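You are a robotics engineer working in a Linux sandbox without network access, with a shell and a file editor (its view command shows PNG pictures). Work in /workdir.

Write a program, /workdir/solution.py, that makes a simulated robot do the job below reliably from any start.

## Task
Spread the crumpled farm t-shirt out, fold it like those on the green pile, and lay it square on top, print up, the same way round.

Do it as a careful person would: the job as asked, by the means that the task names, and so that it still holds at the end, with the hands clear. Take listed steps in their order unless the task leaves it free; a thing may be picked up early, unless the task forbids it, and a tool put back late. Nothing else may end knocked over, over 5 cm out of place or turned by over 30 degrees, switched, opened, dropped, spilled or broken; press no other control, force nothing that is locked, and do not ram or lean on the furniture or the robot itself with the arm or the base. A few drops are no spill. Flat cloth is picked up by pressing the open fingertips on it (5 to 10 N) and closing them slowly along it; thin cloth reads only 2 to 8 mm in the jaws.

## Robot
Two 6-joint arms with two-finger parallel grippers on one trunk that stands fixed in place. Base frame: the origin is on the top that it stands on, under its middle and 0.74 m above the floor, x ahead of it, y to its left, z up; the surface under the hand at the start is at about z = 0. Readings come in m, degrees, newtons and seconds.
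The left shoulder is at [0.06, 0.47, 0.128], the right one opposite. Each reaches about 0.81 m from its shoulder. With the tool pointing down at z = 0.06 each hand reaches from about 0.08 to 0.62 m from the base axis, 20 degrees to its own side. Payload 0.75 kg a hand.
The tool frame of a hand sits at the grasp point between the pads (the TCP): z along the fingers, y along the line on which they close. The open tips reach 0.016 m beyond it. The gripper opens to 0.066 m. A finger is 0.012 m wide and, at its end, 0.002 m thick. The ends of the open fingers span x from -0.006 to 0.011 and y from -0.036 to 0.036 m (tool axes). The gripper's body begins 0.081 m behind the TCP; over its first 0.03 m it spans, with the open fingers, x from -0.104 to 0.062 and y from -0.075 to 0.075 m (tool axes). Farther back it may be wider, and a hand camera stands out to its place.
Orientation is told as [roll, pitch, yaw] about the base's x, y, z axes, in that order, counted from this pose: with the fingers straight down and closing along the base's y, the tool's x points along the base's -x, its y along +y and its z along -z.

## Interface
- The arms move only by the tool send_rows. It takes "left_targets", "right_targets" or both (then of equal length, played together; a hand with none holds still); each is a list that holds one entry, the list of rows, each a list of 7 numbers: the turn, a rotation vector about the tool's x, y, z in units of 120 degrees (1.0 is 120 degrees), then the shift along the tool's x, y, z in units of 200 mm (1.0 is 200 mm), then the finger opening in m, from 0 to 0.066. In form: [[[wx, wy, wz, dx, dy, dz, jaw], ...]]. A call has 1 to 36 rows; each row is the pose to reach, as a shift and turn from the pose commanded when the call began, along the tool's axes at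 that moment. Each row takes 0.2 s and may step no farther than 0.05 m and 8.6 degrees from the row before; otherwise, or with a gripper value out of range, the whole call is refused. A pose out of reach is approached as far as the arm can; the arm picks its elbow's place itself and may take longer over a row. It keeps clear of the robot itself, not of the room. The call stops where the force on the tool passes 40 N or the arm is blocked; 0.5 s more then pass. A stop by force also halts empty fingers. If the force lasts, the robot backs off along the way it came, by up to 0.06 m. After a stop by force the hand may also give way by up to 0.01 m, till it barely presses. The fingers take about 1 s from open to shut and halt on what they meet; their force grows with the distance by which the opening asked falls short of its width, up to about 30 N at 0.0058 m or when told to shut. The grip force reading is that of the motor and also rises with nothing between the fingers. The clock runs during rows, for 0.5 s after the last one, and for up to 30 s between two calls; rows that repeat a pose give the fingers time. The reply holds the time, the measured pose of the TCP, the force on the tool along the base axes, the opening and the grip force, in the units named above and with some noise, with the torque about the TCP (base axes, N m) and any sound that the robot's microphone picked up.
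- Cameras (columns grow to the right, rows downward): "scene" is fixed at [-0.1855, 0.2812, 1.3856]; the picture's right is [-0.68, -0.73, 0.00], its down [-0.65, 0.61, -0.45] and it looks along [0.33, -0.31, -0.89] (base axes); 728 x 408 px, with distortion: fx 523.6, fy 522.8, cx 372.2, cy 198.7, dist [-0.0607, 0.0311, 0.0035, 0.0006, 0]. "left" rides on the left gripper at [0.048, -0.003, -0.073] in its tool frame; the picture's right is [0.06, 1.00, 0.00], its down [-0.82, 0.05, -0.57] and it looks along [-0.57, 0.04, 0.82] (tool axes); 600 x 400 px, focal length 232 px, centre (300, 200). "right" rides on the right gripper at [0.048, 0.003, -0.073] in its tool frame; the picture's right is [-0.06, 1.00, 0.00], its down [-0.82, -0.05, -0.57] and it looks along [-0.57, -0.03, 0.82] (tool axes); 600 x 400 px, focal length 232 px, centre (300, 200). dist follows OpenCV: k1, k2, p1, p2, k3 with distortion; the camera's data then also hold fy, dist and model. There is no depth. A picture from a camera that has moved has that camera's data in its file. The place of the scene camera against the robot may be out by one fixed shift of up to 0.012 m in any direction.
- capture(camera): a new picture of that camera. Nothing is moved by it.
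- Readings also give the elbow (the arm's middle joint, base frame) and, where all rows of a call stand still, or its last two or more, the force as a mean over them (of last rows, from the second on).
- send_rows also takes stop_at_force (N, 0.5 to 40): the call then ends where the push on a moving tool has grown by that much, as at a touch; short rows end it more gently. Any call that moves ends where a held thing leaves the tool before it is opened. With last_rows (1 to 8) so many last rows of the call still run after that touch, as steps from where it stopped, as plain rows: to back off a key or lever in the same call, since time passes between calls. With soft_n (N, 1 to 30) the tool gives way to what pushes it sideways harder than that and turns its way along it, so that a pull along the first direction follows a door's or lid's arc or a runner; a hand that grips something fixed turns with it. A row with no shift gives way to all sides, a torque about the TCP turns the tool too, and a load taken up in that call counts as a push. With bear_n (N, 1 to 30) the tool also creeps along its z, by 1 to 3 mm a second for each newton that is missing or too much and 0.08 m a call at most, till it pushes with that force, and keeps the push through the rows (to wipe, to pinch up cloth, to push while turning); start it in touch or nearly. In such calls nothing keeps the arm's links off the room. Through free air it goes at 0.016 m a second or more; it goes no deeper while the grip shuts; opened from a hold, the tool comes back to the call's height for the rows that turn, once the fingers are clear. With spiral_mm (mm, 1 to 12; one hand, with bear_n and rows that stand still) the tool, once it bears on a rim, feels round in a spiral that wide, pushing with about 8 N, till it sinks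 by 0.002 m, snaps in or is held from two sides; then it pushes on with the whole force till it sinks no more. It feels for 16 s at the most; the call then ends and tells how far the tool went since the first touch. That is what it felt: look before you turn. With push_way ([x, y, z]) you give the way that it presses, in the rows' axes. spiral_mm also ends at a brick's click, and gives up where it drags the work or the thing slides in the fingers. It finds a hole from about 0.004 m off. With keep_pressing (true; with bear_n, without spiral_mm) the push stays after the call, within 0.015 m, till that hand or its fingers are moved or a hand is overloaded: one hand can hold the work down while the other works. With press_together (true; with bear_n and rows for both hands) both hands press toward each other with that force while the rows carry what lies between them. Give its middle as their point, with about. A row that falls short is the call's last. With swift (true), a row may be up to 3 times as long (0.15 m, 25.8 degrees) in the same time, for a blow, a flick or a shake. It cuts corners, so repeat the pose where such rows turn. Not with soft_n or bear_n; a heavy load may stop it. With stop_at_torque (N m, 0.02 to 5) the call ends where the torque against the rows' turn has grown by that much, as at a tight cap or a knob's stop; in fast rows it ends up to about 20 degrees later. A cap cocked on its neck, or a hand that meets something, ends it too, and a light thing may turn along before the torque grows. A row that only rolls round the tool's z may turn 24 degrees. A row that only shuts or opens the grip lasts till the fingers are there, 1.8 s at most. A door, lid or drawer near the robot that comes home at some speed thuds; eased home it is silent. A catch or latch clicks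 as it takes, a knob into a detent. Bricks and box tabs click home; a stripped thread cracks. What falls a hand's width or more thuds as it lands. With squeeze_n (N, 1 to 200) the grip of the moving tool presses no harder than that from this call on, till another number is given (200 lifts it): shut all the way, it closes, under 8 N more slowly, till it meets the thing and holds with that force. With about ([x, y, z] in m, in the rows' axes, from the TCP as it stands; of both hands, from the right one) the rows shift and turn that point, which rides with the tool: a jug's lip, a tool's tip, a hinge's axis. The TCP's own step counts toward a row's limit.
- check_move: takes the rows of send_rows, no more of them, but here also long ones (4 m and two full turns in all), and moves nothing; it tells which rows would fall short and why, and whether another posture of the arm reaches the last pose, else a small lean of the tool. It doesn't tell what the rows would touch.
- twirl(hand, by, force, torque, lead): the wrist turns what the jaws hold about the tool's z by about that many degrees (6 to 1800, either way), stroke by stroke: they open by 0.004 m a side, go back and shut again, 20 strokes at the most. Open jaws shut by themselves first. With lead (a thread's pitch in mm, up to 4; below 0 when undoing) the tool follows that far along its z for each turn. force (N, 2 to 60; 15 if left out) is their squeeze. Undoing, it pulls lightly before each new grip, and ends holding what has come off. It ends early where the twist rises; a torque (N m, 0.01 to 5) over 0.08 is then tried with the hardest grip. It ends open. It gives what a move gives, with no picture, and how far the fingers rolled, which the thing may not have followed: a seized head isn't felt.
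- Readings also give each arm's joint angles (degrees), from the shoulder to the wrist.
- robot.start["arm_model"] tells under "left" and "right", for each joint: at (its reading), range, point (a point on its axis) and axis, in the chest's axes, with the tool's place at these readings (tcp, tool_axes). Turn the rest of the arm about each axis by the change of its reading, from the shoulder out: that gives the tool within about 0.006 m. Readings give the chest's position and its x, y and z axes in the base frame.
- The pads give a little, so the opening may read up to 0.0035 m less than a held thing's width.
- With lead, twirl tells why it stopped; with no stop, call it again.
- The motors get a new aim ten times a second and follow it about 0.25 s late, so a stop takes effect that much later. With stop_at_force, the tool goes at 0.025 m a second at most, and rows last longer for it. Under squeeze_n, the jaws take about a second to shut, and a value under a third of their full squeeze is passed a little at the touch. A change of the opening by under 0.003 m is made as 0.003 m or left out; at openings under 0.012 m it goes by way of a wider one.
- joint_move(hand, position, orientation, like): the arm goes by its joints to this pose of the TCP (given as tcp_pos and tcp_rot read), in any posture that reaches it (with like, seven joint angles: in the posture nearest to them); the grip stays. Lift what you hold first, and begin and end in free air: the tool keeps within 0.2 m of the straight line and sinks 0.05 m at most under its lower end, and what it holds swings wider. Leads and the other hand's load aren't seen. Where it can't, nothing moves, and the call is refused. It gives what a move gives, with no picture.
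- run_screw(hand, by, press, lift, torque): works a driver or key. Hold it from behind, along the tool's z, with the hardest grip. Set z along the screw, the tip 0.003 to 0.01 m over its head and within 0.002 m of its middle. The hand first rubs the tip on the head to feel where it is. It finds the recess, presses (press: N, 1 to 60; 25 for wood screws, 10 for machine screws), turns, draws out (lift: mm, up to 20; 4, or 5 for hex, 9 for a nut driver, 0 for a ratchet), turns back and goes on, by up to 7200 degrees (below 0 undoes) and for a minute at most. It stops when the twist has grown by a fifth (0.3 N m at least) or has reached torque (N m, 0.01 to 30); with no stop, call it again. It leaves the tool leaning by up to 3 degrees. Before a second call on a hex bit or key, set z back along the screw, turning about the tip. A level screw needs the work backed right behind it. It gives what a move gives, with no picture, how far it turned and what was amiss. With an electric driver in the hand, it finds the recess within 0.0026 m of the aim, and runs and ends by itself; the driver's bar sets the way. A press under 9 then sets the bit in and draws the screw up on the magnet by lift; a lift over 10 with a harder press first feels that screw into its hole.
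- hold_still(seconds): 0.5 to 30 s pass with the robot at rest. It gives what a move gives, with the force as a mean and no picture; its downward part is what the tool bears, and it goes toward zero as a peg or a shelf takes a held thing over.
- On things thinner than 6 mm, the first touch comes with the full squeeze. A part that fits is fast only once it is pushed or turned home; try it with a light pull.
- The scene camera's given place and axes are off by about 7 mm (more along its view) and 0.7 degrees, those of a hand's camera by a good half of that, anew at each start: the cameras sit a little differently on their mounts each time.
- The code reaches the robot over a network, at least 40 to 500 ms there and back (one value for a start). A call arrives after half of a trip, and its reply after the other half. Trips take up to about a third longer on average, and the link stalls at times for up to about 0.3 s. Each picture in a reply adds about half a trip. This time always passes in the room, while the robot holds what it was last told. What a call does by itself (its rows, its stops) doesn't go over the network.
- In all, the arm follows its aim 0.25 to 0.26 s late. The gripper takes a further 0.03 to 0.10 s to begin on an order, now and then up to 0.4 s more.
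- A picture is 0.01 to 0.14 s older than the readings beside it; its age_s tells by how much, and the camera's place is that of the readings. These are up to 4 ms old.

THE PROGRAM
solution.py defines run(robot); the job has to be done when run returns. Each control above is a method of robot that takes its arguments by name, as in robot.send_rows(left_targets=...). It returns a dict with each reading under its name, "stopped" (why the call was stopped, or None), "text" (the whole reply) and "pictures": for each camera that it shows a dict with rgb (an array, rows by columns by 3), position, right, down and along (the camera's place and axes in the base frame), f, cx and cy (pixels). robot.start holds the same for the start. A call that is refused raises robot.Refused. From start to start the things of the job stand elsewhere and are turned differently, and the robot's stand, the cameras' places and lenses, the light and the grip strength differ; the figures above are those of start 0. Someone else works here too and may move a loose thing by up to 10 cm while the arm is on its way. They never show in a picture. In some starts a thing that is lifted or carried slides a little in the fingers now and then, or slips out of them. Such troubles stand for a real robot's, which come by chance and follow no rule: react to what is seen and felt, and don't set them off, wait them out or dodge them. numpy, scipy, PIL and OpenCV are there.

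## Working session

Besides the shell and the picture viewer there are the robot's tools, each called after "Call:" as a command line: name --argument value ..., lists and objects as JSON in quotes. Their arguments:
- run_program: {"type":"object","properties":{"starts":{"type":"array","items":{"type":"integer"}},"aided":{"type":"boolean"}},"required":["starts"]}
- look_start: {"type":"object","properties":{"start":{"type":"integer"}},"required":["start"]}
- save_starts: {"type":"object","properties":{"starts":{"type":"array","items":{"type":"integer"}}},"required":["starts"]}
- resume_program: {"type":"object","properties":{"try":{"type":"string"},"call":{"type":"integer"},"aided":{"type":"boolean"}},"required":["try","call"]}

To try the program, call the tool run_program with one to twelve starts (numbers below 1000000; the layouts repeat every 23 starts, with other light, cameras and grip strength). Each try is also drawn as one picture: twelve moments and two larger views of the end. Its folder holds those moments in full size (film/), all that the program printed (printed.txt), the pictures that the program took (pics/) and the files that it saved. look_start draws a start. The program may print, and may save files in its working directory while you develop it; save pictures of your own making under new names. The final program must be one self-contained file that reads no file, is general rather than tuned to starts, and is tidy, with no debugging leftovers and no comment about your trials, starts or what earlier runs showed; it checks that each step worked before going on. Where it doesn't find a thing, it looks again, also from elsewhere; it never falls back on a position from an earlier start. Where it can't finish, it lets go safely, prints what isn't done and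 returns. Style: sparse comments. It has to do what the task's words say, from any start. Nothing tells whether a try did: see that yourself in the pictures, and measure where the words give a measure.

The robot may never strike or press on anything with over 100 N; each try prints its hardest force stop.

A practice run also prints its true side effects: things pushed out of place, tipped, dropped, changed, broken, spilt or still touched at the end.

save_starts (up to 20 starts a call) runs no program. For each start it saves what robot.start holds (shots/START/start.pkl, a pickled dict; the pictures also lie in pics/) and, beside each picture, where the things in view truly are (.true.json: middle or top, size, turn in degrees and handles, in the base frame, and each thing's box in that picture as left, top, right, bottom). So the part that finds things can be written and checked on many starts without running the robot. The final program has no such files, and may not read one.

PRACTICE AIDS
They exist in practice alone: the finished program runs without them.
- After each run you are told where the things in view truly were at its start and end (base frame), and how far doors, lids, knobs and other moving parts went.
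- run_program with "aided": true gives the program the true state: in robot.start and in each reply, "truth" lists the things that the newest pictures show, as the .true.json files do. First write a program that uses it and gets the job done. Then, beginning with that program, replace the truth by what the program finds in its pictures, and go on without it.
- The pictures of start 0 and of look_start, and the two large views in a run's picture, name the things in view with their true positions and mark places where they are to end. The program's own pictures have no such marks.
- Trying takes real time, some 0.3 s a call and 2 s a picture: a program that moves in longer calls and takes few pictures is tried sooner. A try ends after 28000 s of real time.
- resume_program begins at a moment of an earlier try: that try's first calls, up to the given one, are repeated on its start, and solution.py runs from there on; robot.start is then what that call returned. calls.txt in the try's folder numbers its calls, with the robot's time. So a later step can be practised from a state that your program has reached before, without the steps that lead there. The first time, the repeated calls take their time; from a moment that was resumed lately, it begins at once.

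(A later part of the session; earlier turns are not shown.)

```bash
cd /workdir; cat dev/d_shape.py dev/d_print.py dev/c_hands.py
```

```text
# Half a t-shirt, from the middle of the hem round to the neck: along its axis, across it.
HALF_SHIRT = np.array([[0, 0], [0, 0.156], [0.258, 0.156], [0.26, 0.2], [0.335, 0.245], [0.43, 0.048], [0.422, 0]])
SHIRT = np.vstack([HALF_SHIRT, HALF_SHIRT[-2:0:-1] * [1, -1]])
CORNERS = SHIRT[[1, -1, 4, -4]]
HEM, SLEEVES = [0, 1], [2, 3]


def drawn(*polygons):
    mask = np.zeros(MAP_SHAPE, np.uint8)
    for polygon in polygons:
        cv2.fillPoly(mask, [np.round(to_cell(polygon) * 16).astype(np.int32)], 1, shift=4)
    return mask > 0


def overlap(a, b):
    return (a & b).sum() / max((a | b).sum(), 1)


class Frame:
    """Coordinates along and across a direction on the table."""

    def __init__(self, origin, angle):
        self.origin, self.angle = np.asarray(origin, float), angle
        self.along = direction(angle)
        self.across = left_of(self.along)

    def table(self, uv):
        return self.origin + np.asarray(uv) @ [self.along, self.across]

    def own(self, xy):
        return (np.asarray(xy) - self.origin) @ np.transpose([self.along, self.across])

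    def moved(self, u=0.0, v=0.0, turn=0.0):
        return Frame(self.table([u, v]), self.angle + turn)

    def offset(self, other):
        """By what this frame has to be moved to become the other."""
        return np.r_[self.own(other.origin), wrap(other.angle - self.angle)]


def fit_flat(mask):
    """The frame of the flat t-shirt, collar toward the robot, that fits the silhouette best, and how well it does."""
    ring, model = outline(mask, 0.004), resampled(SHIRT, 0.002)
    tree, middle = cKDTree(model), GRID[mask].mean(0)
    starts = [Frame(middle - 0.225 * direction(a), a) for a in range(160, 201, 10)]
    first = max(starts, key=lambda f: overlap(drawn(f.table(SHIRT)), mask))
    found = optimize.least_squares(lambda q: tree.query(Frame(q[:2], q[2]).own(ring))[0], [*first.origin, first.angle],
                                   x_scale=[0.01, 0.01, 2], loss="cauchy", f_scale=0.004).x
    frame = Frame(found[:2], found[2])
    return frame, overlap(drawn(frame.table(SHIRT)), mask)


def fit_box(mask):
    """The rectangle that most of the outline follows: its frame, pointing ahead, and its half sizes."""
    ring = outline(mask, 0.004)
    middle, _, angle = cv2.minAreaRect(ring.astype(np.float32))
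    first = Frame(middle, wrap(angle, 90))
    found = optimize.least_squares(lambda q: (abs(Frame(q[:2], q[2]).own(ring)) - q[3:]).max(1),
                                   [*middle, first.angle, *abs(first.own(ring)).max(0)],
                                   x_scale=[0.01, 0.01, 2, 0.01, 0.01], loss="cauchy", f_scale=0.004).x
    return Frame(found[:2], found[2]), found[3:]


def outermost(frame, mask, side, u0, u1, slant=0.0):
    """The point of the outline, between two places along the frame, that lies farthest to one side."""
    uv = frame.own(outline(mask))
    uv = uv[(uv[:, 0] > u0) & (uv[:, 0] < u1)]
    if not len(uv):
        raise Trouble("the shirt is not where it was left")
    return uv[(side * uv[:, 1] + slant * uv[:, 0]).argmax()]


def edge_at(frame, points, side, u0, u1):
    """How far from the frame's axis the points on one side lie; nan where there are none."""
    uv = frame.own(points) * [1, side]
    v = uv[(uv[:, 0] > u0) & (uv[:, 0] < u1) & (uv[:, 1] > 0.04), 1]
    return np.median(v) if len(v) > 4 else np.nan


def side_edges(frame, mask, u):
    edges = {h: edge_at(frame, outline(mask), side, u - 0.008, u + 0.008) for h, side in SIDE_OF.items()}
    if np.isnan(list(edges.values())).any():
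        raise Trouble("the shirt's edges are not in view")
    return {h: frame.table([u, side * edges[h]]) for h, side in SIDE_OF.items()}


def end_at(frame, mask, sign):
    uv = frame.own(outline(mask)) * sign
    u = uv[(abs(uv[:, 1]) < 0.05) & (uv[:, 0] > 0), 0]
    if len(u) < 3:
        raise Trouble("the shirt's end is not in view")
    return sign * np.percentile(u, 70)


def follow(frame, before, points, side):
    """The frame, moved along with the half of the outline that is not being folded."""
    def placed(q):
        return Frame(q[:2] - 0.25 * direction(q[2]), q[2])
    kept = frame.own(before)
    tree = cKDTree(kept[side * kept[:, 1] < 0.06])
    q = [*frame.table([0.25, 0]), frame.angle]
    for scale in (0.015, 0.004):
        uv = placed(q).own(points)
        use = side * uv[:, 1] < 0.045
        weight = np.interp(uv[use, 0], [0.1, 0.3], [0.5, 1])
        q = optimize.least_squares(lambda q: weight * tree.query(placed(q).own(points[use]))[0], q,
                                   x_scale=[0.01, 0.01, 2], loss="cauchy", f_scale=scale).x
    return placed(q)


def folded_along(angle, offset):
    """The t-shirt's two parts and its corners once it is folded on a line, as places along and off that line."""
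    line = Frame([0.225, 0] + offset * direction(angle + 90), angle)
    edge = line.own(resampled(SHIRT, 0.008))
    parts = [np.stack([edge[:, 0], (side * edge[:, 1]).clip(0)], -1)[side * edge[:, 1] > -0.008] for side in (1, -1)]
    corners = line.own(CORNERS)
    return parts, np.stack([corners[:, 0], abs(corners[:, 1])], -1), corners[:, 1] < 0


def coarse(polygons, middle):
    image = np.zeros((62, 80), np.uint8)
    for polygon in polygons:
        if len(polygon) > 2:
            cv2.fillPoly(image, [np.round((polygon - [middle - 0.4, -0.04]) * 1600).astype(np.int32)], 1, shift=4)
    return image


def centred(polygons):
    """A coarse picture of the polygons, with their middle at the picture's, and where that middle was."""
    guess = np.vstack(polygons)[:, 0].mean()
    middle = guess + 0.01 * (np.nonzero(coarse(polygons, guess))[1].mean() - 40)
    return coarse(polygons, middle).ravel().astype(np.float32), middle


class FoldedShapes:
    """Silhouettes of the t-shirt with one straight fold, to tell which corner lies where."""

    def __init__(self):
        self.folds = [folded_along(a, d) for a in range(0, 360, 5) for d in np.arange(0, 0.25, 0.012)]
        images, self.middles = zip(*(centred(parts) for parts, _, _ in self.folds))
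        self.images = np.array(images)

    def fit(self, mask):
        """Overlap of the best shape, the places of CORNERS in it, and which of them lie clear of the other part."""
        ring, best = outline(mask, 0.004), (0.0,)
        hull = cv2.approxPolyDP(cv2.convexHull(ring.astype(np.float32)), 0.012, True)[:, 0]
        for a, b in zip(hull, np.roll(hull, -1, 0)):
            if length(b - a) < 0.2:
                continue
            for turn in (-4, 0, 4):
                line = Frame((a + b) / 2, heading(b - a) + turn)
                for inset in (0.005, -0.005):
                    image, middle = centred([line.own(ring) - [0, inset]])
                    shared = self.images @ image
                    scores = shared / (self.images.sum(1) + image.sum() - shared)
                    i = scores.argmax()
                    if scores[i] > best[0]:
                        best = scores[i], i, Frame(line.table([middle - self.middles[i], inset]), line.angle)
        if len(best) == 1:
            return 0.0, None, None
        score, i, line = best
        parts, corners, in_second = self.folds[i]
        clear = [c[1] < 0.04 or len(parts[1 - k]) < 3
                 or cv2.pointPolygonTest(parts[1 - k].astype(np.float32), tuple(map(float, c)), True) < -0.02
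                 for c, k in zip(corners, in_second.astype(int))]
        return score, line.table(corners), np.array(clear)


def sampled(image, frame, half):
    """The part of a map round a frame's origin, turned so that the frame's axis points up."""
    u, v = (CELL * np.arange(n, -n - 1, -1) for n in np.round(np.asarray(half) / CELL).astype(int))
    cells = to_cell(frame.table(np.stack(np.meshgrid(u, v, indexing="ij"), -1))).astype(np.float32)
    return cv2.remap(image.astype(np.float32), cells[..., 0], cells[..., 1], cv2.INTER_LINEAR)


def ink(view):
    """How much redder and bluer than the cloth each place on it is, and where no arm hides it."""
    clear = ~grown(grown(grown(view.dark, 0.008), -0.012), 0.008)
    on_cloth = grown(grown(view.green, 0.016), -0.02)
    colour = cv2.GaussianBlur(view.rgb[..., ::2].astype(np.float32), (0, 0), 1.0)
    return (colour - np.median(colour[view.green], axis=0) - 0.05).clip(0) * (on_cloth & clear)[..., None], clear


class Print:
    """The print on a folded shirt, to find the same print elsewhere."""

    HALF = np.array([0.056, 0.066])

    def __init__(self, view, frame):
        logo = view.orange & (length(GRID - frame.origin) < 0.1)
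        if logo.sum() < 30:
            raise Trouble("the print does not show")
        self.place = frame.own(GRID[logo].mean(0)) - [0.026, 0]
        self.image = sampled(ink(view)[0], frame.moved(*self.place), self.HALF)

    def find(self, view, near, reach=0.04, turn=20):
        """The frame of a folded shirt with its print where the view shows one, and how alike the two prints are."""
        def summed(image, weights):
            return cv2.matchTemplate(image, weights, cv2.TM_CCORR)
        (image, clear), best = ink(view), (-1, near)
        strength = (self.image ** 2).sum(-1)
        for angle in range(-turn, turn + 1):
            frame = near.moved(*self.place, angle)
            part = sampled(image, frame, self.HALF + reach)
            shown = summed(sampled(clear, frame, self.HALF + reach), strength).clip(1e-6)
            seen = summed((part ** 2).sum(-1), np.ones_like(strength)).clip(0) + 0.02 * strength.sum()
            match = summed(part, self.image) / np.sqrt(shown * seen) * (shown / strength.sum()) ** 0.15
            cell = np.unravel_index(match.argmax(), match.shape)
            if match[cell] > best[0]:
                best = match[cell], frame.moved(*(CELL * (np.array(match.shape) // 2 - cell) - self.place))
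        return best[1], best[0]


class Pile:
    """The stack of folded shirts. Its frame points to their collars."""

    TOP = 0.042

    def __init__(self, view):
        for piece in pieces(view.cloth, 0.028):
            top = View(view.pic, 0.02).cloth & View(view.pic, 0.031).cloth & grown(piece, 0.006)
            self.frame, self.half = fit_box(top)
            if (view.orange & piece).sum() > 30 and abs(top.sum() * CELL ** 2 / (4 * self.half.prod()) - 1) < 0.05:
                self.outline = self.frame.own(outline(piece))
                self.print = Print(View(view.pic, self.TOP), self.frame)
                return
        raise Trouble("the pile is not in view")

    def mask(self):
        return grown(drawn(self.frame.table(self.outline)), 0.006)

    def track(self, pic):
        """Follows the pile if it has been moved, and tells whether its own print lies bare."""
        view = View(pic, self.TOP)
        if self.print.find(view, self.frame, 0.002, 1)[1] > 0.972:
            return True
        frame, alike = self.print.find(view, self.frame, 0.11)
        log("   pile?", self.frame.offset(frame).round(3), round(alike, 3))  # DBG
        if alike > 0.965:
            self.frame = frame
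        return alike > 0.965


class Grip:
    """A pinch: its pose on the map, how wide the fingers start, and how the hand creeps and leans as they shut."""

    def __init__(self, hand, spot, room, opening, inward, creep=0.0, scoop=0.0):
        self.hand, self.pose, self.room, self.opening = hand, spot, room, opening
        self.inward, self.creep, self.scoop = inward, creep, scoop
        self.xy = spot[:2] + creep * inward


class Worker:
    """Looks and pinches. Places are those of the scene camera's map; `shift` takes them to a hand's readings."""

    PARK = {"left": pose((0.27, 0.55), 0.2, 20, 0, 0), "right": pose((0.31, -0.45), 0.2, 5, 0, 0)}
    LOOKOUT = {"left": pose((0.3, 0.25), 0.35, 0, 0, 0), "right": pose((0.33, -0.25), 0.33, 0, 0, 0)}

    def __init__(self, robot):
        self.view = View(robot.start["pictures"]["scene"])
        self.wall = find_wall(self.view.pic)
        self.arms = Arms(robot, self.wall)
        self.shift = {h: np.zeros(2) for h in HANDS}
        self.shift_known = set()
        self.pile = None

    def look(self, z=0.004, camera="scene"):
        self.view = View(self.arms.picture(camera), z)
        return self.view

    def search(self, find):
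        """What `find` makes of the view. Where it fails, each hand in turn moves and lends its own camera."""
        try:
            return find(self.view)
        except Trouble as trouble:
            missing, z = trouble, self.view.z
        for hand in HANDS:
            self.arms.go({hand: self.LOOKOUT[hand]}, anyway=True)
            views = [self.look(z), self.look(z, hand)]
            self.park([hand])
            for view in [self.look(z)] + views:
                with suppress(Trouble):
                    self.view = view
                    return find(view)
        raise missing

    def shirt(self, z=0.004):
        """The silhouette of the shirt on the table."""
        def beside_pile(view):
            found = pieces(view.cloth & ~self.pile.mask())
            if not found:
                raise Trouble("the shirt is not in view")
            return found[0]
        self.pile.track(self.look(z).pic)
        return self.search(beside_pile)

    def clear_of_foot(self, mask):
        return mask & (length(GRID + self.shift["left"] - SHOULDER["left"][:2]) > 0.166)

    def free_edges(self, z):
        """Points of the shirt's outline that border on bare table."""
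        view, pile = self.look(z), self.pile.mask()
        ring = np.vstack([outline(piece) for piece in pieces(view.cloth & ~pile, 0.0006)])
        c, r = np.round(to_cell(ring)).astype(int).T
        return ring[~grown(view.dark | ~view.seen | pile, 0.008)[r, c]]

    def at(self, hand, xy, z, toward=None, **more):
        """A pose over a place on the map; `toward` is the way the fingertips lean (degrees along x and y)."""
        xy = np.asarray(xy[:2]) + self.shift[hand]
        if toward is not None:
            more.update(lean=outward(hand, xy) @ toward, side=left_of(outward(hand, xy)) @ toward)
        return pose(xy, z, **more)

    def both(self, places, z, **more):
        return {h: self.at(h, places[h], z, **{name: v[h] if isinstance(v, dict) else v for name, v in more.items()})
                for h in HANDS}

    def _roomiest(self, hand, xy, yaws, slack, dip=(0, 0)):
        """A pose at one of the yaws, give or take `slack`, and its room. Its fingertips are level but for `dip`."""
        spot = self.at(hand, xy, 0.018, jaw=0)
        out = outward(hand, spot)
        turn, lean, yaw = (a.ravel() for a in np.meshgrid(np.linspace(-slack, slack, 2 * int(slack // 8) + 1),
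                                                          np.arange(-52, 53, 4), yaws))
        roll = wrap(yaw + turn - heading(out))
        poses = np.tile(spot, (len(turn), 1))
        poses[:, YAW] = heading(out) + roll
        toward = lean[:, None] * direction(poses[:, YAW]) + dip
        poses[:, LEAN], poses[:, SIDE] = toward @ out, toward @ left_of(out)
        other = self.arms.aim[OTHER[hand]]
        room = np.min([clearance(hand, poses + pose((0, 0), dz, 0, 0, 0, 0), self.arms.wall[hand], other)
                       for dz in (0, 0.045)], axis=0)
        best = np.argmax(4000 * room.clip(None, 0.018) - 0.4 * abs(lean) - 15 * abs(turn) / (slack + 1)
                         - 0.05 * abs(roll) - 99 * (abs(roll) > 140))
        poses[best, :2] = xy
        return poses[best], room[best]

    def tip_grip(self, hand, tip, inset=0.013, opening=0.045, slack=45):
        """A pinch across a corner of the cloth."""
        place, inward = tip
        for turn in (slack, 90):
            spot, room = self._roomiest(hand, place + inset * inward, heading(inward) + np.array([0, 180]), turn)
            if room > 0.002:
                break
        return Grip(hand, spot, room, opening, inward)

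    def edge_grip(self, hand, edge, inward, yaw, bite=0.017, opening=0.036, slack=8, dip=0, scoop=0):
        """A pinch in which one finger holds the cloth down while the other scoops its edge up."""
        spot, room = self._roomiest(hand, edge + (bite - opening / 2) * inward, [yaw], slack, dip * inward)
        return Grip(hand, spot, room, opening, inward, opening / 2, scoop)

    def sight(self, hand, xy):
        """Matches the hand camera's silhouette round xy to the scene camera's, and so renews the hand's shift."""
        close = View(self.arms.picture(hand), self.view.z)
        guess = xy + self.shift[hand]
        n, reach = 50, 13 if hand in self.shift_known else 22
        weight = (close.seen & ~grown(close.dark, 0.004)) * np.exp(-(length(GRID - guess) / 0.06) ** 2)
        c, r = np.round(to_cell(guess)).astype(int)
        patch = np.pad(((close.cloth * 2.0 - 1) * weight).astype(np.float32), n)[r:r + 2 * n + 1, c:c + 2 * n + 1]
        c, r = np.round(to_cell(xy)).astype(int)
        scene = ((self.view.cloth * 2.0 - 1) * ~self.view.dark).astype(np.float32)
        m = n + reach
        match = cv2.matchTemplate(np.pad(scene, m)[r:r + 2 * m + 1, c:c + 2 * m + 1], patch, cv2.TM_CCORR)
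        match /= max(np.abs(patch).sum(), 1.0)
        steps = np.arange(-reach, reach + 1)
        cost = 0.03 * (steps[:, None] ** 2 + steps ** 2) / reach ** 2
        j, i = np.unravel_index((match - cost).argmax(), match.shape)
        log("   sight", hand, np.round(self.shift[hand], 3), CELL * np.array([steps[j], steps[i]]), match[j, i].round(2), patch.clip(0).sum().round())  # DBG
        if match[j, i] > 0.75 and patch.clip(0).sum() > 25:
            self.shift[hand] = self.shift[hand] + CELL * np.array([steps[j], steps[i]])
            self.shift_known.add(hand)
            for h in HANDS:
                if h not in self.shift_known:
                    self.shift[h] = self.shift[hand].copy()
                self.arms.wall[h] = self.wall + self.shift[h][0]

    def pinch(self, grip, height=0.0, least=0.0):
        """Takes cloth that lies `height` thick and tells where; with under `least` in the jaws it bites once more."""
        arms, h, spot = self.arms, grip.hand, grip.pose
        log("   grip", h, grip.pose.round(3).tolist(), grip.room.round(3))  # DBG
        if grip.room < -0.004:
            raise Trouble("the cloth is out of reach")

        def over(z, by=0.0):
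            return {h: self.at(h, spot[:2] + by, z + height, yaw=spot[YAW], lean=spot[LEAN], side=spot[SIDE],
                               jaw=grip.opening)}
        fingers = orientation(h, over(0)[h])[:2, 2]
        arms.go(over(0.095, -0.06 * fingers), over(0.06))
        for deeper in (0, 0.006):
            self.sight(h, spot[:2])
            by = deeper * grip.inward - 0.016 * fingers + arms.lag(h)[:2].clip(-0.01, 0.01)
            arms.go(over(0.05, by), over(0.022, by), exact=True)
            self._shut(grip, 6 if height else 4)
            if arms.holds(h) and (deeper or arms.width(h) > least):
                return grip.xy + deeper * grip.inward
            log("   MISSED", arms.width(h))  # DBG
            if arms.holds(h):
                self.let_go([h], grip.opening, {h: -grip.creep * grip.inward})
            arms.go({h: pose(z=0.05 + height)}, {**over(0.06), "rows": 4}, exact=True)
        raise Trouble("the fingers did not catch the cloth")

    def _shut(self, grip, pressing_rows):
        arms, h = self.arms, grip.hand
        now, out = arms.aim[h], outward(h, arms.aim[h])
        shut = [{h: pose(jaw=0)}]
        if grip.creep:
            lean, side = now[LEAN:JAW] + grip.scoop * np.array([out, left_of(out)]) @ grip.inward
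            shut = [{h: pose(now[:2] + grip.creep * grip.inward, now[2] - 0.0002 * grip.scoop, lean=lean, side=side,
                             jaw=0), "rows": 4}, {h: pose(), "rows": 5}]
        press = 4 if length(now[:2] - SHOULDER[h][:2]) < 0.25 else 6
        try:
            arms.go({h: pose(), "rows": pressing_rows}, *shut, exact=True, bear_n=press, squeeze_n=28,
                    push_way=(orientation(h, now).T @ -UP).tolist())
        except Trouble:
            log("   PINCHSTOP", arms.width(h))  # DBG
            arms.go({h: pose(z=arms.aim[h][2] + 0.004, jaw=0), "rows": 5}, exact=True, squeeze_n=27)
        # A slack grip tightens when it is given a new limit.
        for squeeze in (15, 28):
            if arms.holds(h) and arms.now[h + "_grasp_force"] < 18:
                arms.go({h: pose(), "rows": 2}, exact=True, squeeze_n=squeeze)

    def check(self, hands=HANDS):
        if not all(self.arms.holds(h) for h in hands):
            raise Trouble("the cloth is not in the fingers")

    def let_go(self, hands=HANDS, opening=0.04, sweep=None, rise=None):
        """Opens and draws back. With `sweep` ({hand: shift}) the hands move that way, and `rise`, as they open."""
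        arms = self.arms
        legs = [{h: pose(jaw=opening) for h in hands}]
        spots = {h: arms.aim[h][:3] for h in hands}
        if sweep:
            spots = {h: spots[h] + [*sweep[h], (rise or {}).get(h, 0.002)] for h in hands}
            legs = [{**{h: pose((arms.aim[h][:2] + spots[h][:2]) / 2, spots[h][2], jaw=opening) for h in hands},
                     "rows": 3}, {**{h: pose(spots[h]) for h in hands}, "rows": 3}]
        away = {h: spots[h] - (0.01 if sweep else 0.03) * arms.fingers(h) + 0.03 * UP for h in hands}
        arms.go(*legs, exact=True)
        arms.go({h: pose(away[h], away[h][2]) for h in hands}, anyway=True)

    def drawn_back(self, hand, z):
        p = self.arms.aim[hand]
        return pose((min(p[0], self.arms.wall[hand] - 0.22), p[1]), max(p[2], z), side=0)

    def park(self, hands=HANDS):
        self.arms.go({h: self.drawn_back(h, 0.11) for h in hands}, {h: self.PARK[h] for h in hands}, anyway=True)

    def give_up(self):
        """Puts down whatever is held and gets both hands clear, from wherever they are."""
        arms = self.arms
        with suppress(Trouble):
            high = [h for h in HANDS if arms.holds(h) and arms.aim[h][2] > 0.16]
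            if high:
                arms.go({h: pose((0.3, 0.15 + 0.15 * SIDE_OF[h]), 0.08, lean=10, side=0) for h in high})
        with suppress(Trouble):
            arms.go({h: pose(z=max(arms.aim[h][2], 0.02) + 0.012, jaw=0.04) for h in HANDS}, exact=True)
        with suppress(Trouble):
            cramped = {h: length(arms.aim[h][:2] - SHOULDER[h][:2]) < 0.25 for h in HANDS}
            arms.go({h: pose(p[:2] + 0.03 * cramped[h] * outward(h, p), max(p[2], 0.09) + 0.02)
                     for h, p in arms.aim.items()}, anyway=True)
        for hands in (["left"], ["right"], HANDS):
            with suppress(Trouble):
                self.park(hands)

    def attempt(self, step, *arguments):
        """Runs a step whose outcome the next look will judge."""
        try:
            step(self, *arguments)
        except Trouble:
            log("trouble", sys.exc_info()[1])  # DBG
            self.give_up()

    def lay(self, starts, ends, depth, **turning):
        """Legs that lay cloth, hanging `depth` below the hands, down and draw it out.

        `turning` gives parts of the pose as {hand: (shares of the way, values)}."""
        return [{h: self.at(h, starts[h] + t * (ends[h] - starts[h]), 0.028 + (depth - 0.028) * (1 - t) ** 0.65,
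                            **{name: np.interp(t, *v[h]) for name, v in turning.items()})
                 for h in starts} for t in (0, 0.25, 0.5, 0.7, 0.87, 0.97, 1)]
```

```bash
cd /workdir; cat dev/dbg.py dev/var.py res.py setvar.py build.sh; ls runs runs/021*
```

```text
np.set_printoptions(suppress=True)

import json, time, pickle, sys, traceback
_T0 = time.time()
_LOG = open("log.txt", "w")
_N = [0]
def log(*a):
    print(*a, file=_LOG, flush=True)

def _shirt(r):
    for t in r.get("truth", []) or []:
        if t["name"] == "green farm t-shirt":
            return t

class Spy:
    def __init__(self, robot):
        self.r = robot; self.start = robot.start; self.Refused = robot.Refused; self.n = 0; self.truth = _shirt(robot.start); self.recs = []
    def __getattr__(self, name):
        f = getattr(self.r, name)
        def call(**kw):
            r = f(**kw); self.n += 1
            if name == "capture":
                t = _shirt(r); self.truth = t or self.truth
                log(f"#{self.n} pic {kw['camera']} t={r.get('clock')}", (t["own_corners"], t["neck"], t["lies_open"], t["top_z"]) if t else "")
                self.recs.append(dict(n=self.n, cam=kw["camera"], truth=r.get("truth"), pos=[float(v) for v in r["pictures"][kw["camera"]]["position"]]))
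                json.dump(self.recs, open("recs.json", "w"))
            elif name != "check_move":
                s = f"#{self.n} {name} t={r['clock']} wall={time.time()-_T0:.0f} stop={r['stopped']} {[k for k in kw if 'targets' not in k]}"
                for h in HANDS:
                    if h + "_targets" in kw or kw.get("hand") == h:
                        s += f" | {h[0]} p={r[h+'_tcp_pos']} r={r[h+'_tcp_rot']} F={r[h+'_force']} w={r[h+'_grip_width']} g={r[h+'_grasp_force']}"
                odd = [l for l in r["text"].split("\n") if not l.startswith(("left", "right", "clock", "chest"))]
                log(s, odd or "")
            return r
        return call

def snap(view, name, pts=(), lines=(), box=(0.0, 0.66, -0.36, 0.58)):
    im = (view.rgb[..., ::-1] * 170).clip(0, 255).astype(np.uint8)
    im = cv2.resize(im, None, fx=2, fy=2, interpolation=cv2.INTER_CUBIC)
    cols = [(0, 0, 255), (255, 0, 0), (0, 255, 255), (255, 0, 255)]
    for i, l in enumerate(lines):
        cv2.polylines(im, [np.round(to_cell(l) * 2 + 0.5).astype(np.int32)], False, cols[i % 4], 1)
    for i, p in enumerate(pts):
        cv2.circle(im, tuple(np.round(to_cell(np.array(p)[:2]) * 2 + 0.5).astype(int).tolist()), 5, cols[i % 4], 2)
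    (c0, r0), (c1, r1) = (to_cell([box[1], box[3]]) * 2).astype(int), (to_cell([box[0], box[2]]) * 2).astype(int)
    _N[0] += 1
    cv2.imwrite(f"s{_N[0]:03d}_{name}.jpg", im[r0:r1, c0:c1])

def mark(W, name, extra=(), lines=()):
    snap(W.view, name, [], list(lines) + [np.array([t[0], t[0] + 0.04 * t[1]]) for t in extra])

def boxline(f, half):
    return f.table(np.array([[1, 1], [1, -1], [-1, -1], [-1, 1], [1, 1]]) * half)

def guide(frame):
    H = STRIP_HALF
    return [frame.table([[0, -H], [0.43, -H], [0.43, H], [0, H], [0, -H]])]

def profile(name, frame, points, side):
    log("   PROFILE", name, side, frame.origin.round(3), round(frame.angle, 1), ' '.join('%4.0f' % (1000 * edge_at(frame, points, side, u - 0.015, u + 0.015)) for u in (0.03, 0.1, 0.17, 0.22, 0.27, 0.32, 0.37)))

_STARTS = [[0.2827, 0.4086, 0.3268], [0.2551, 0.3329, 0.3665], [0.3997, 0.4234, 0.2874], [0.344, 0.3819, 0.312], [0.3464, 0.3976, 0.3312], [0.2958, 0.3428, 0.3305], [0.3935, 0.4332, 0.2906], [0.3269, 0.4933, 0.2903], [0.2907, 0.3016, 0.2899], [0.2982, 0.4026, 0.3396], [0.3291, 0.3873, 0.2619], [0.3295, 0.3844, 0.24]]
def variant(robot):
    return int(length(np.array(_STARTS) - robot.start["left_tcp_pos"]).argmin())


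V = dict(abort=9999, aside=0.035, swift=True, force=False)
def setup(robot):
    global ATTEMPTS
    k = variant(robot)
    ATTEMPTS = 2
    def choose(i):
        V.update(swift=i % 2 == 0, aside=(0.035, 0.035, 0.09)[k // 2 % 3])
        log("variant", k, dict(swift=V["swift"], aside=V["aside"]))
    V.update(abort=620, force=True, next=lambda: choose(k + 1))
    choose(k)
# res.py RUN out rows starts... ; rows like strip,packet:0,there:0,packet:-1,done
import sys,glob,cv2,numpy as np,re
run,out,rows=sys.argv[1:4]; cols=[]
CROP=dict(strip=(110,630,290,590),flat=(80,660,170,730),packet=(60,400,300,600),slid=(130,470,440,740))
for s in sys.argv[4:]:
    d=f'runs/{run}_start{s}' if ':' not in s else 'runs/%s_start%s'%tuple(s.split(':')); col=[]
    v=re.search(r'variant \d+ (.*)',open(d+'/log.txt').read()); v=re.sub(r"'\w+': |[{}']",'',v[1]) if v else ''
    for row in rows.split(','):
        n,i=(row+':-1').split(':')[:2]; r0,r1,c0,c1=CROP.get(n,(340,660,640,940))
        f=sorted(glob.glob(f'{d}/s*_{n}.jpg'),key=lambda p:int(p.split('/s')[-1].split('_')[0]))
        im=cv2.imread(f[int(i)])[r0:r1,c0:c1].copy() if len(f)>int(i) and f else np.zeros((r1-r0,c1-c0,3),np.uint8)
        col.append(cv2.resize(im,(300,im.shape[0]*300//im.shape[1]),interpolation=cv2.INTER_AREA))
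    im=np.vstack(col); cv2.putText(im,s+' '+v,(3,14),0,0.5,(0,0,160),1); cols.append(im)
im=np.hstack(cols); f=min(1,1500/im.shape[1]); cv2.imwrite(out,cv2.resize(im,None,fx=f,fy=f,interpolation=cv2.INTER_AREA))
import sys,pickle,re
T=[pickle.load(open(f'/workdir/shots/{s}/start.pkl','rb'))['left_tcp_pos'] for s in sys.argv[1:]]
s=open('dev/dbg.py').read().split('\n_STARTS')[0]
s+=f'\n_STARTS = {T}\ndef variant(robot):\n    return int(length(np.array(_STARTS) - robot.start["left_tcp_pos"]).argmin())\n\n'
open('dev/dbg.py','w').write(s)
#!/bin/bash
# ./build.sh -> dev build; ./build.sh final -> tidy build
cd /workdir; P="dev/a_arms.py dev/b_view.py dev/d_shape.py dev/d_print.py dev/c_hands.py dev/f_job.py"
if [ "$1" = final ]; then cat $P | grep -v '# DBG' > solution.py; else cat $P dev/dbg.py dev/var.py > solution.py; fi
runs:
003_start1
004_start0
005_start1
005_start2
005_start3
006_start0
006_start1
006_start12
006_start13
006_start15
006_start17
006_start2
006_start3
006_start4
006_start5
006_start6
006_start8
007_start0
007_start1
007_start12
007_start13
007_start15
007_start17
007_start2
007_start3
007_start4
007_start5
007_start6
007_start8
008_start0
008_start1
008_start12
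008_start13
008_start15
008_start17
008_start2
008_start3
008_start4
008_start5
008_start6
008_start8
009_start0
009_start1
009_start10
009_start13
009_start15
009_start17
009_start2
009_start3
009_start4
009_start5
009_start6
009_start9
010_start0
011_start3
012_start0
012_start1
012_start10
012_start13
012_start15
012_start17
012_start2
012_start3
012_start4
012_start5
012_start6
012_start9
013_start0
013_start1
013_start10
013_start13
013_start15
013_start17
013_start2
013_start3
013_start4
013_start5
013_start6
013_start9
014_start0
014_start1
014_start10
014_start13
014_start15
014_start17
014_start2
014_start3
014_start4
014_start5
014_start6
014_start9
015_start11
015_start12
015_start14
015_start16
015_start18
015_start19
015_start20
015_start21
015_start22
015_start23
015_start7
015_start8
016_start12
016_start14
016_start18
016_start21
016_start22
016_start7
017_start0
017_start1
017_start10
017_start13
017_start17
017_start2
017_start24
017_start3
017_start4
017_start5
017_start6
017_start9
018_start1
018_start11
018_start12
018_start14
018_start16
018_start18
018_start19
018_start20
018_start21
018_start22
018_start7
018_start8
019_start0
019_start10
019_start13
019_start15
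019_start17
019_start2
019_start23
019_start3
019_start4
019_start5
019_start6
019_start9
020_start1
020_start11
020_start12
020_start14
020_start16
020_start18
020_start19
020_start20
020_start21
020_start22
020_start7
020_start8
021_start0
021_start10
021_start13
021_start15
021_start17
021_start2
021_start23
021_start3
021_start4
021_start5
021_start6
021_start9

runs/021_start0:
calls.txt
film
film.png
log.txt
pics
printed.txt
recs.json
s001_heap.jpg
s002_line.jpg
s003_laid.jpg
s004_laid.jpg
s005_line.jpg
s006_laid.jpg
s007_laid.jpg
s008_flat.jpg
s009_line.jpg
s010_laid.jpg
s011_laid.jpg
s012_flat.jpg
s013_laid.jpg
s014_flat.jpg
s015_held.jpg
s016_fold.jpg
s017_fold.jpg
s018_held.jpg
s019_fold.jpg
s020_fold.jpg
s021_strip.jpg
s022_packet.jpg
s023_slid.jpg
s024_short.jpg
s025_near.jpg
s026_there.jpg
s027_done.jpg
s028_line.jpg
solution.py

runs/021_start10:
calls.txt
film
film.png
log.txt
pics
printed.txt
recs.json
s001_heap.jpg
s002_line.jpg
s003_heap.jpg
s004_line.jpg
s005_laid.jpg
s006_line.jpg
s007_heap.jpg
s008_line.jpg
s009_laid.jpg
s010_laid.jpg
s011_flat.jpg
s012_held.jpg
s013_fold.jpg
s014_fold.jpg
s015_held.jpg
s016_fold.jpg
s017_fold.jpg
s018_strip.jpg
s019_packet.jpg
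s020_slid.jpg
s021_short.jpg
s022_near.jpg
s023_there.jpg
s024_done.jpg
s025_line.jpg
s026_laid.jpg
s027_line.jpg
s028_heap.jpg
s029_line.jpg
solution.py

runs/021_start13:
calls.txt
film
film.png
log.txt
pics
printed.txt
recs.json
s001_heap.jpg
s002_line.jpg
s003_laid.jpg
s004_line.jpg
s005_laid.jpg
s006_line.jpg
s007_laid.jpg
s008_laid.jpg
s009_flat.jpg
s010_held.jpg
s011_fold.jpg
s012_fold.jpg
s013_held.jpg
s014_fold.jpg
s015_fold.jpg
s016_strip.jpg
s017_packet.jpg
s018_slid.jpg
s019_short.jpg
s020_near.jpg
s021_there.jpg
s022_done.jpg
s023_line.jpg
s024_laid.jpg
s025_flat.jpg
s026_line.jpg
solution.py

runs/021_start15:
calls.txt
film
film.png
log.txt
pics
printed.txt
recs.json
s001_heap.jpg
s002_line.jpg
s003_laid.jpg
s004_laid.jpg
s005_flat.jpg
s006_flat.jpg
s007_held.jpg
s008_fold.jpg
s009_fold.jpg
s010_held.jpg
s011_fold.jpg
s012_fold.jpg
s013_strip.jpg
s014_packet.jpg
s015_slid.jpg
s016_short.jpg
s017_near.jpg
s018_there.jpg
s019_done.jpg
s020_line.jpg
s021_heap.jpg
s022_line.jpg
s023_laid.jpg
s024_laid.jpg
s025_flat.jpg
s026_held.jpg
s027_fold.jpg
s028_fold.jpg
s029_held.jpg
s030_fold.jpg
s031_fold.jpg
s032_strip.jpg
s033_packet.jpg
s034_slid.jpg
s035_short.jpg
s036_near.jpg
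s037_there.jpg
s038_done.jpg
solution.py

runs/021_start17:
calls.txt
film
film.png
log.txt
pics
printed.txt
recs.json
s001_heap.jpg
s002_line.jpg
s003_laid.jpg
s004_laid.jpg
s005_flat.jpg
s006_flat.jpg
s007_held.jpg
s008_fold.jpg
s009_fold.jpg
s010_held.jpg
s011_fold.jpg
s012_fold.jpg
s013_strip.jpg
s014_packet.jpg
s015_slid.jpg
s016_short.jpg
s017_near.jpg
s018_there.jpg
s019_line.jpg
s020_heap.jpg
s021_line.jpg
s022_heap.jpg
s023_line.jpg
solution.py

runs/021_start2:
calls.txt
film
film.png
log.txt
pics
printed.txt
recs.json
s001_heap.jpg
s002_line.jpg
s003_laid.jpg
s004_laid.jpg
s005_flat.jpg
s006_held.jpg
s007_fold.jpg
s008_fold.jpg
s009_held.jpg
s010_fold.jpg
s011_fold.jpg
s012_strip.jpg
s013_packet.jpg
s014_slid.jpg
s015_short.jpg
s016_near.jpg
s017_there.jpg
s018_done.jpg
s019_line.jpg
s020_heap.jpg
s021_line.jpg
s022_laid.jpg
s023_flat.jpg
s024_line.jpg
s025_laid.jpg
s026_laid.jpg
s027_flat.jpg
s028_held.jpg
s029_fold.jpg
s030_fold.jpg
s031_held.jpg
s032_fold.jpg
s033_fold.jpg
s034_strip.jpg
s035_packet.jpg
s036_slid.jpg
s037_short.jpg
s038_near.jpg
s039_there.jpg
s040_done.jpg
solution.py

runs/021_start23:
calls.txt
film
film.png
log.txt
pics
printed.txt
recs.json
s001_heap.jpg
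s002_line.jpg
s003_laid.jpg
s004_laid.jpg
s005_laid.jpg
s006_flat.jpg
s007_flat.jpg
s008_held.jpg
s009_fold.jpg
s010_fold.jpg
s011_held.jpg
s012_fold.jpg
s013_fold.jpg
s014_strip.jpg
s015_packet.jpg
s016_slid.jpg
s017_short.jpg
s018_near.jpg
s019_there.jpg
s020_done.jpg
s021_line.jpg
s022_heap.jpg
s023_line.jpg
s024_laid.jpg
s025_laid.jpg
solution.py

runs/021_start3:
calls.txt
film
film.png
log.txt
pics
printed.txt
recs.json
s001_heap.jpg
s002_line.jpg
s003_laid.jpg
s004_laid.jpg
s005_flat.jpg
s006_laid.jpg
s007_flat.jpg
s008_held.jpg
s009_fold.jpg
s010_fold.jpg
s011_held.jpg
s012_fold.jpg
s013_fold.jpg
s014_strip.jpg
s015_packet.jpg
s016_slid.jpg
s017_short.jpg
s018_near.jpg
s019_there.jpg
s020_done.jpg
s021_line.jpg
s022_heap.jpg
s023_line.jpg
s024_laid.jpg
s025_laid.jpg
s026_flat.jpg
solution.py

runs/021_start4:
calls.txt
film
film.png
log.txt
pics
printed.txt
recs.json
s001_heap.jpg
s002_line.jpg
s003_laid.jpg
s004_laid.jpg
s005_flat.jpg
s006_held.jpg
s007_fold.jpg
s008_fold.jpg
s009_held.jpg
s010_fold.jpg
s011_fold.jpg
s012_strip.jpg
s013_packet.jpg
s014_slid.jpg
s015_short.jpg
s016_near.jpg
s017_there.jpg
s018_done.jpg
s019_line.jpg
s020_heap.jpg
s021_line.jpg
s022_laid.jpg
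s023_flat.jpg
s024_held.jpg
s025_fold.jpg
s026_fold.jpg
s027_held.jpg
s028_fold.jpg
s029_fold.jpg
s030_strip.jpg
s031_packet.jpg
s032_slid.jpg
s033_short.jpg
s034_near.jpg
s035_there.jpg
s036_done.jpg
solution.py

runs/021_start5:
calls.txt
film
film.png
log.txt
pics
printed.txt
recs.json
s001_heap.jpg
s002_line.jpg
s003_laid.jpg
s004_laid.jpg
s005_flat.jpg
s006_flat.jpg
s007_held.jpg
s008_fold.jpg
s009_fold.jpg
s010_held.jpg
s011_fold.jpg
s012_fold.jpg
s013_strip.jpg
s014_packet.jpg
s015_slid.jpg
s016_short.jpg
s017_near.jpg
s018_there.jpg
s019_done.jpg
s020_line.jpg
s021_heap.jpg
s022_line.jpg
s023_laid.jpg
s024_laid.jpg
s025_flat.jpg
solution.py

runs/021_start6:
calls.txt
film
film.png
log.txt
pics
printed.txt
recs.json
s001_heap.jpg
s002_line.jpg
s003_laid.jpg
s004_laid.jpg
s005_flat.jpg
s006_held.jpg
s007_fold.jpg
s008_fold.jpg
s009_held.jpg
s010_fold.jpg
s011_fold.jpg
s012_strip.jpg
s013_packet.jpg
s014_slid.jpg
s015_short.jpg
s016_near.jpg
s017_there.jpg
s018_done.jpg
s019_line.jpg
s020_heap.jpg
s021_line.jpg
s022_heap.jpg
s023_line.jpg
s024_laid.jpg
s025_laid.jpg
s026_line.jpg
s027_laid.jpg
s028_laid.jpg
solution.py

runs/021_start9:
calls.txt
film
film.png
log.txt
pics
printed.txt
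recs.json
s001_heap.jpg
s002_line.jpg
s003_laid.jpg
s004_laid.jpg
s005_flat.jpg
s006_held.jpg
s007_fold.jpg
s008_fold.jpg
s009_held.jpg
s010_fold.jpg
s011_fold.jpg
s012_strip.jpg
s013_packet.jpg
s014_slid.jpg
s015_short.jpg
s016_near.jpg
s017_there.jpg
s018_done.jpg
s019_line.jpg
s020_laid.jpg
s021_line.jpg
s022_laid.jpg
s023_laid.jpg
s024_flat.jpg
s025_flat.jpg
s026_held.jpg
s027_fold.jpg
s028_fold.jpg
s029_held.jpg
s030_fold.jpg
s031_fold.jpg
s032_strip.jpg
s033_packet.jpg
s034_slid.jpg
s035_short.jpg
s036_near.jpg
s037_there.jpg
s038_done.jpg
solution.py
```

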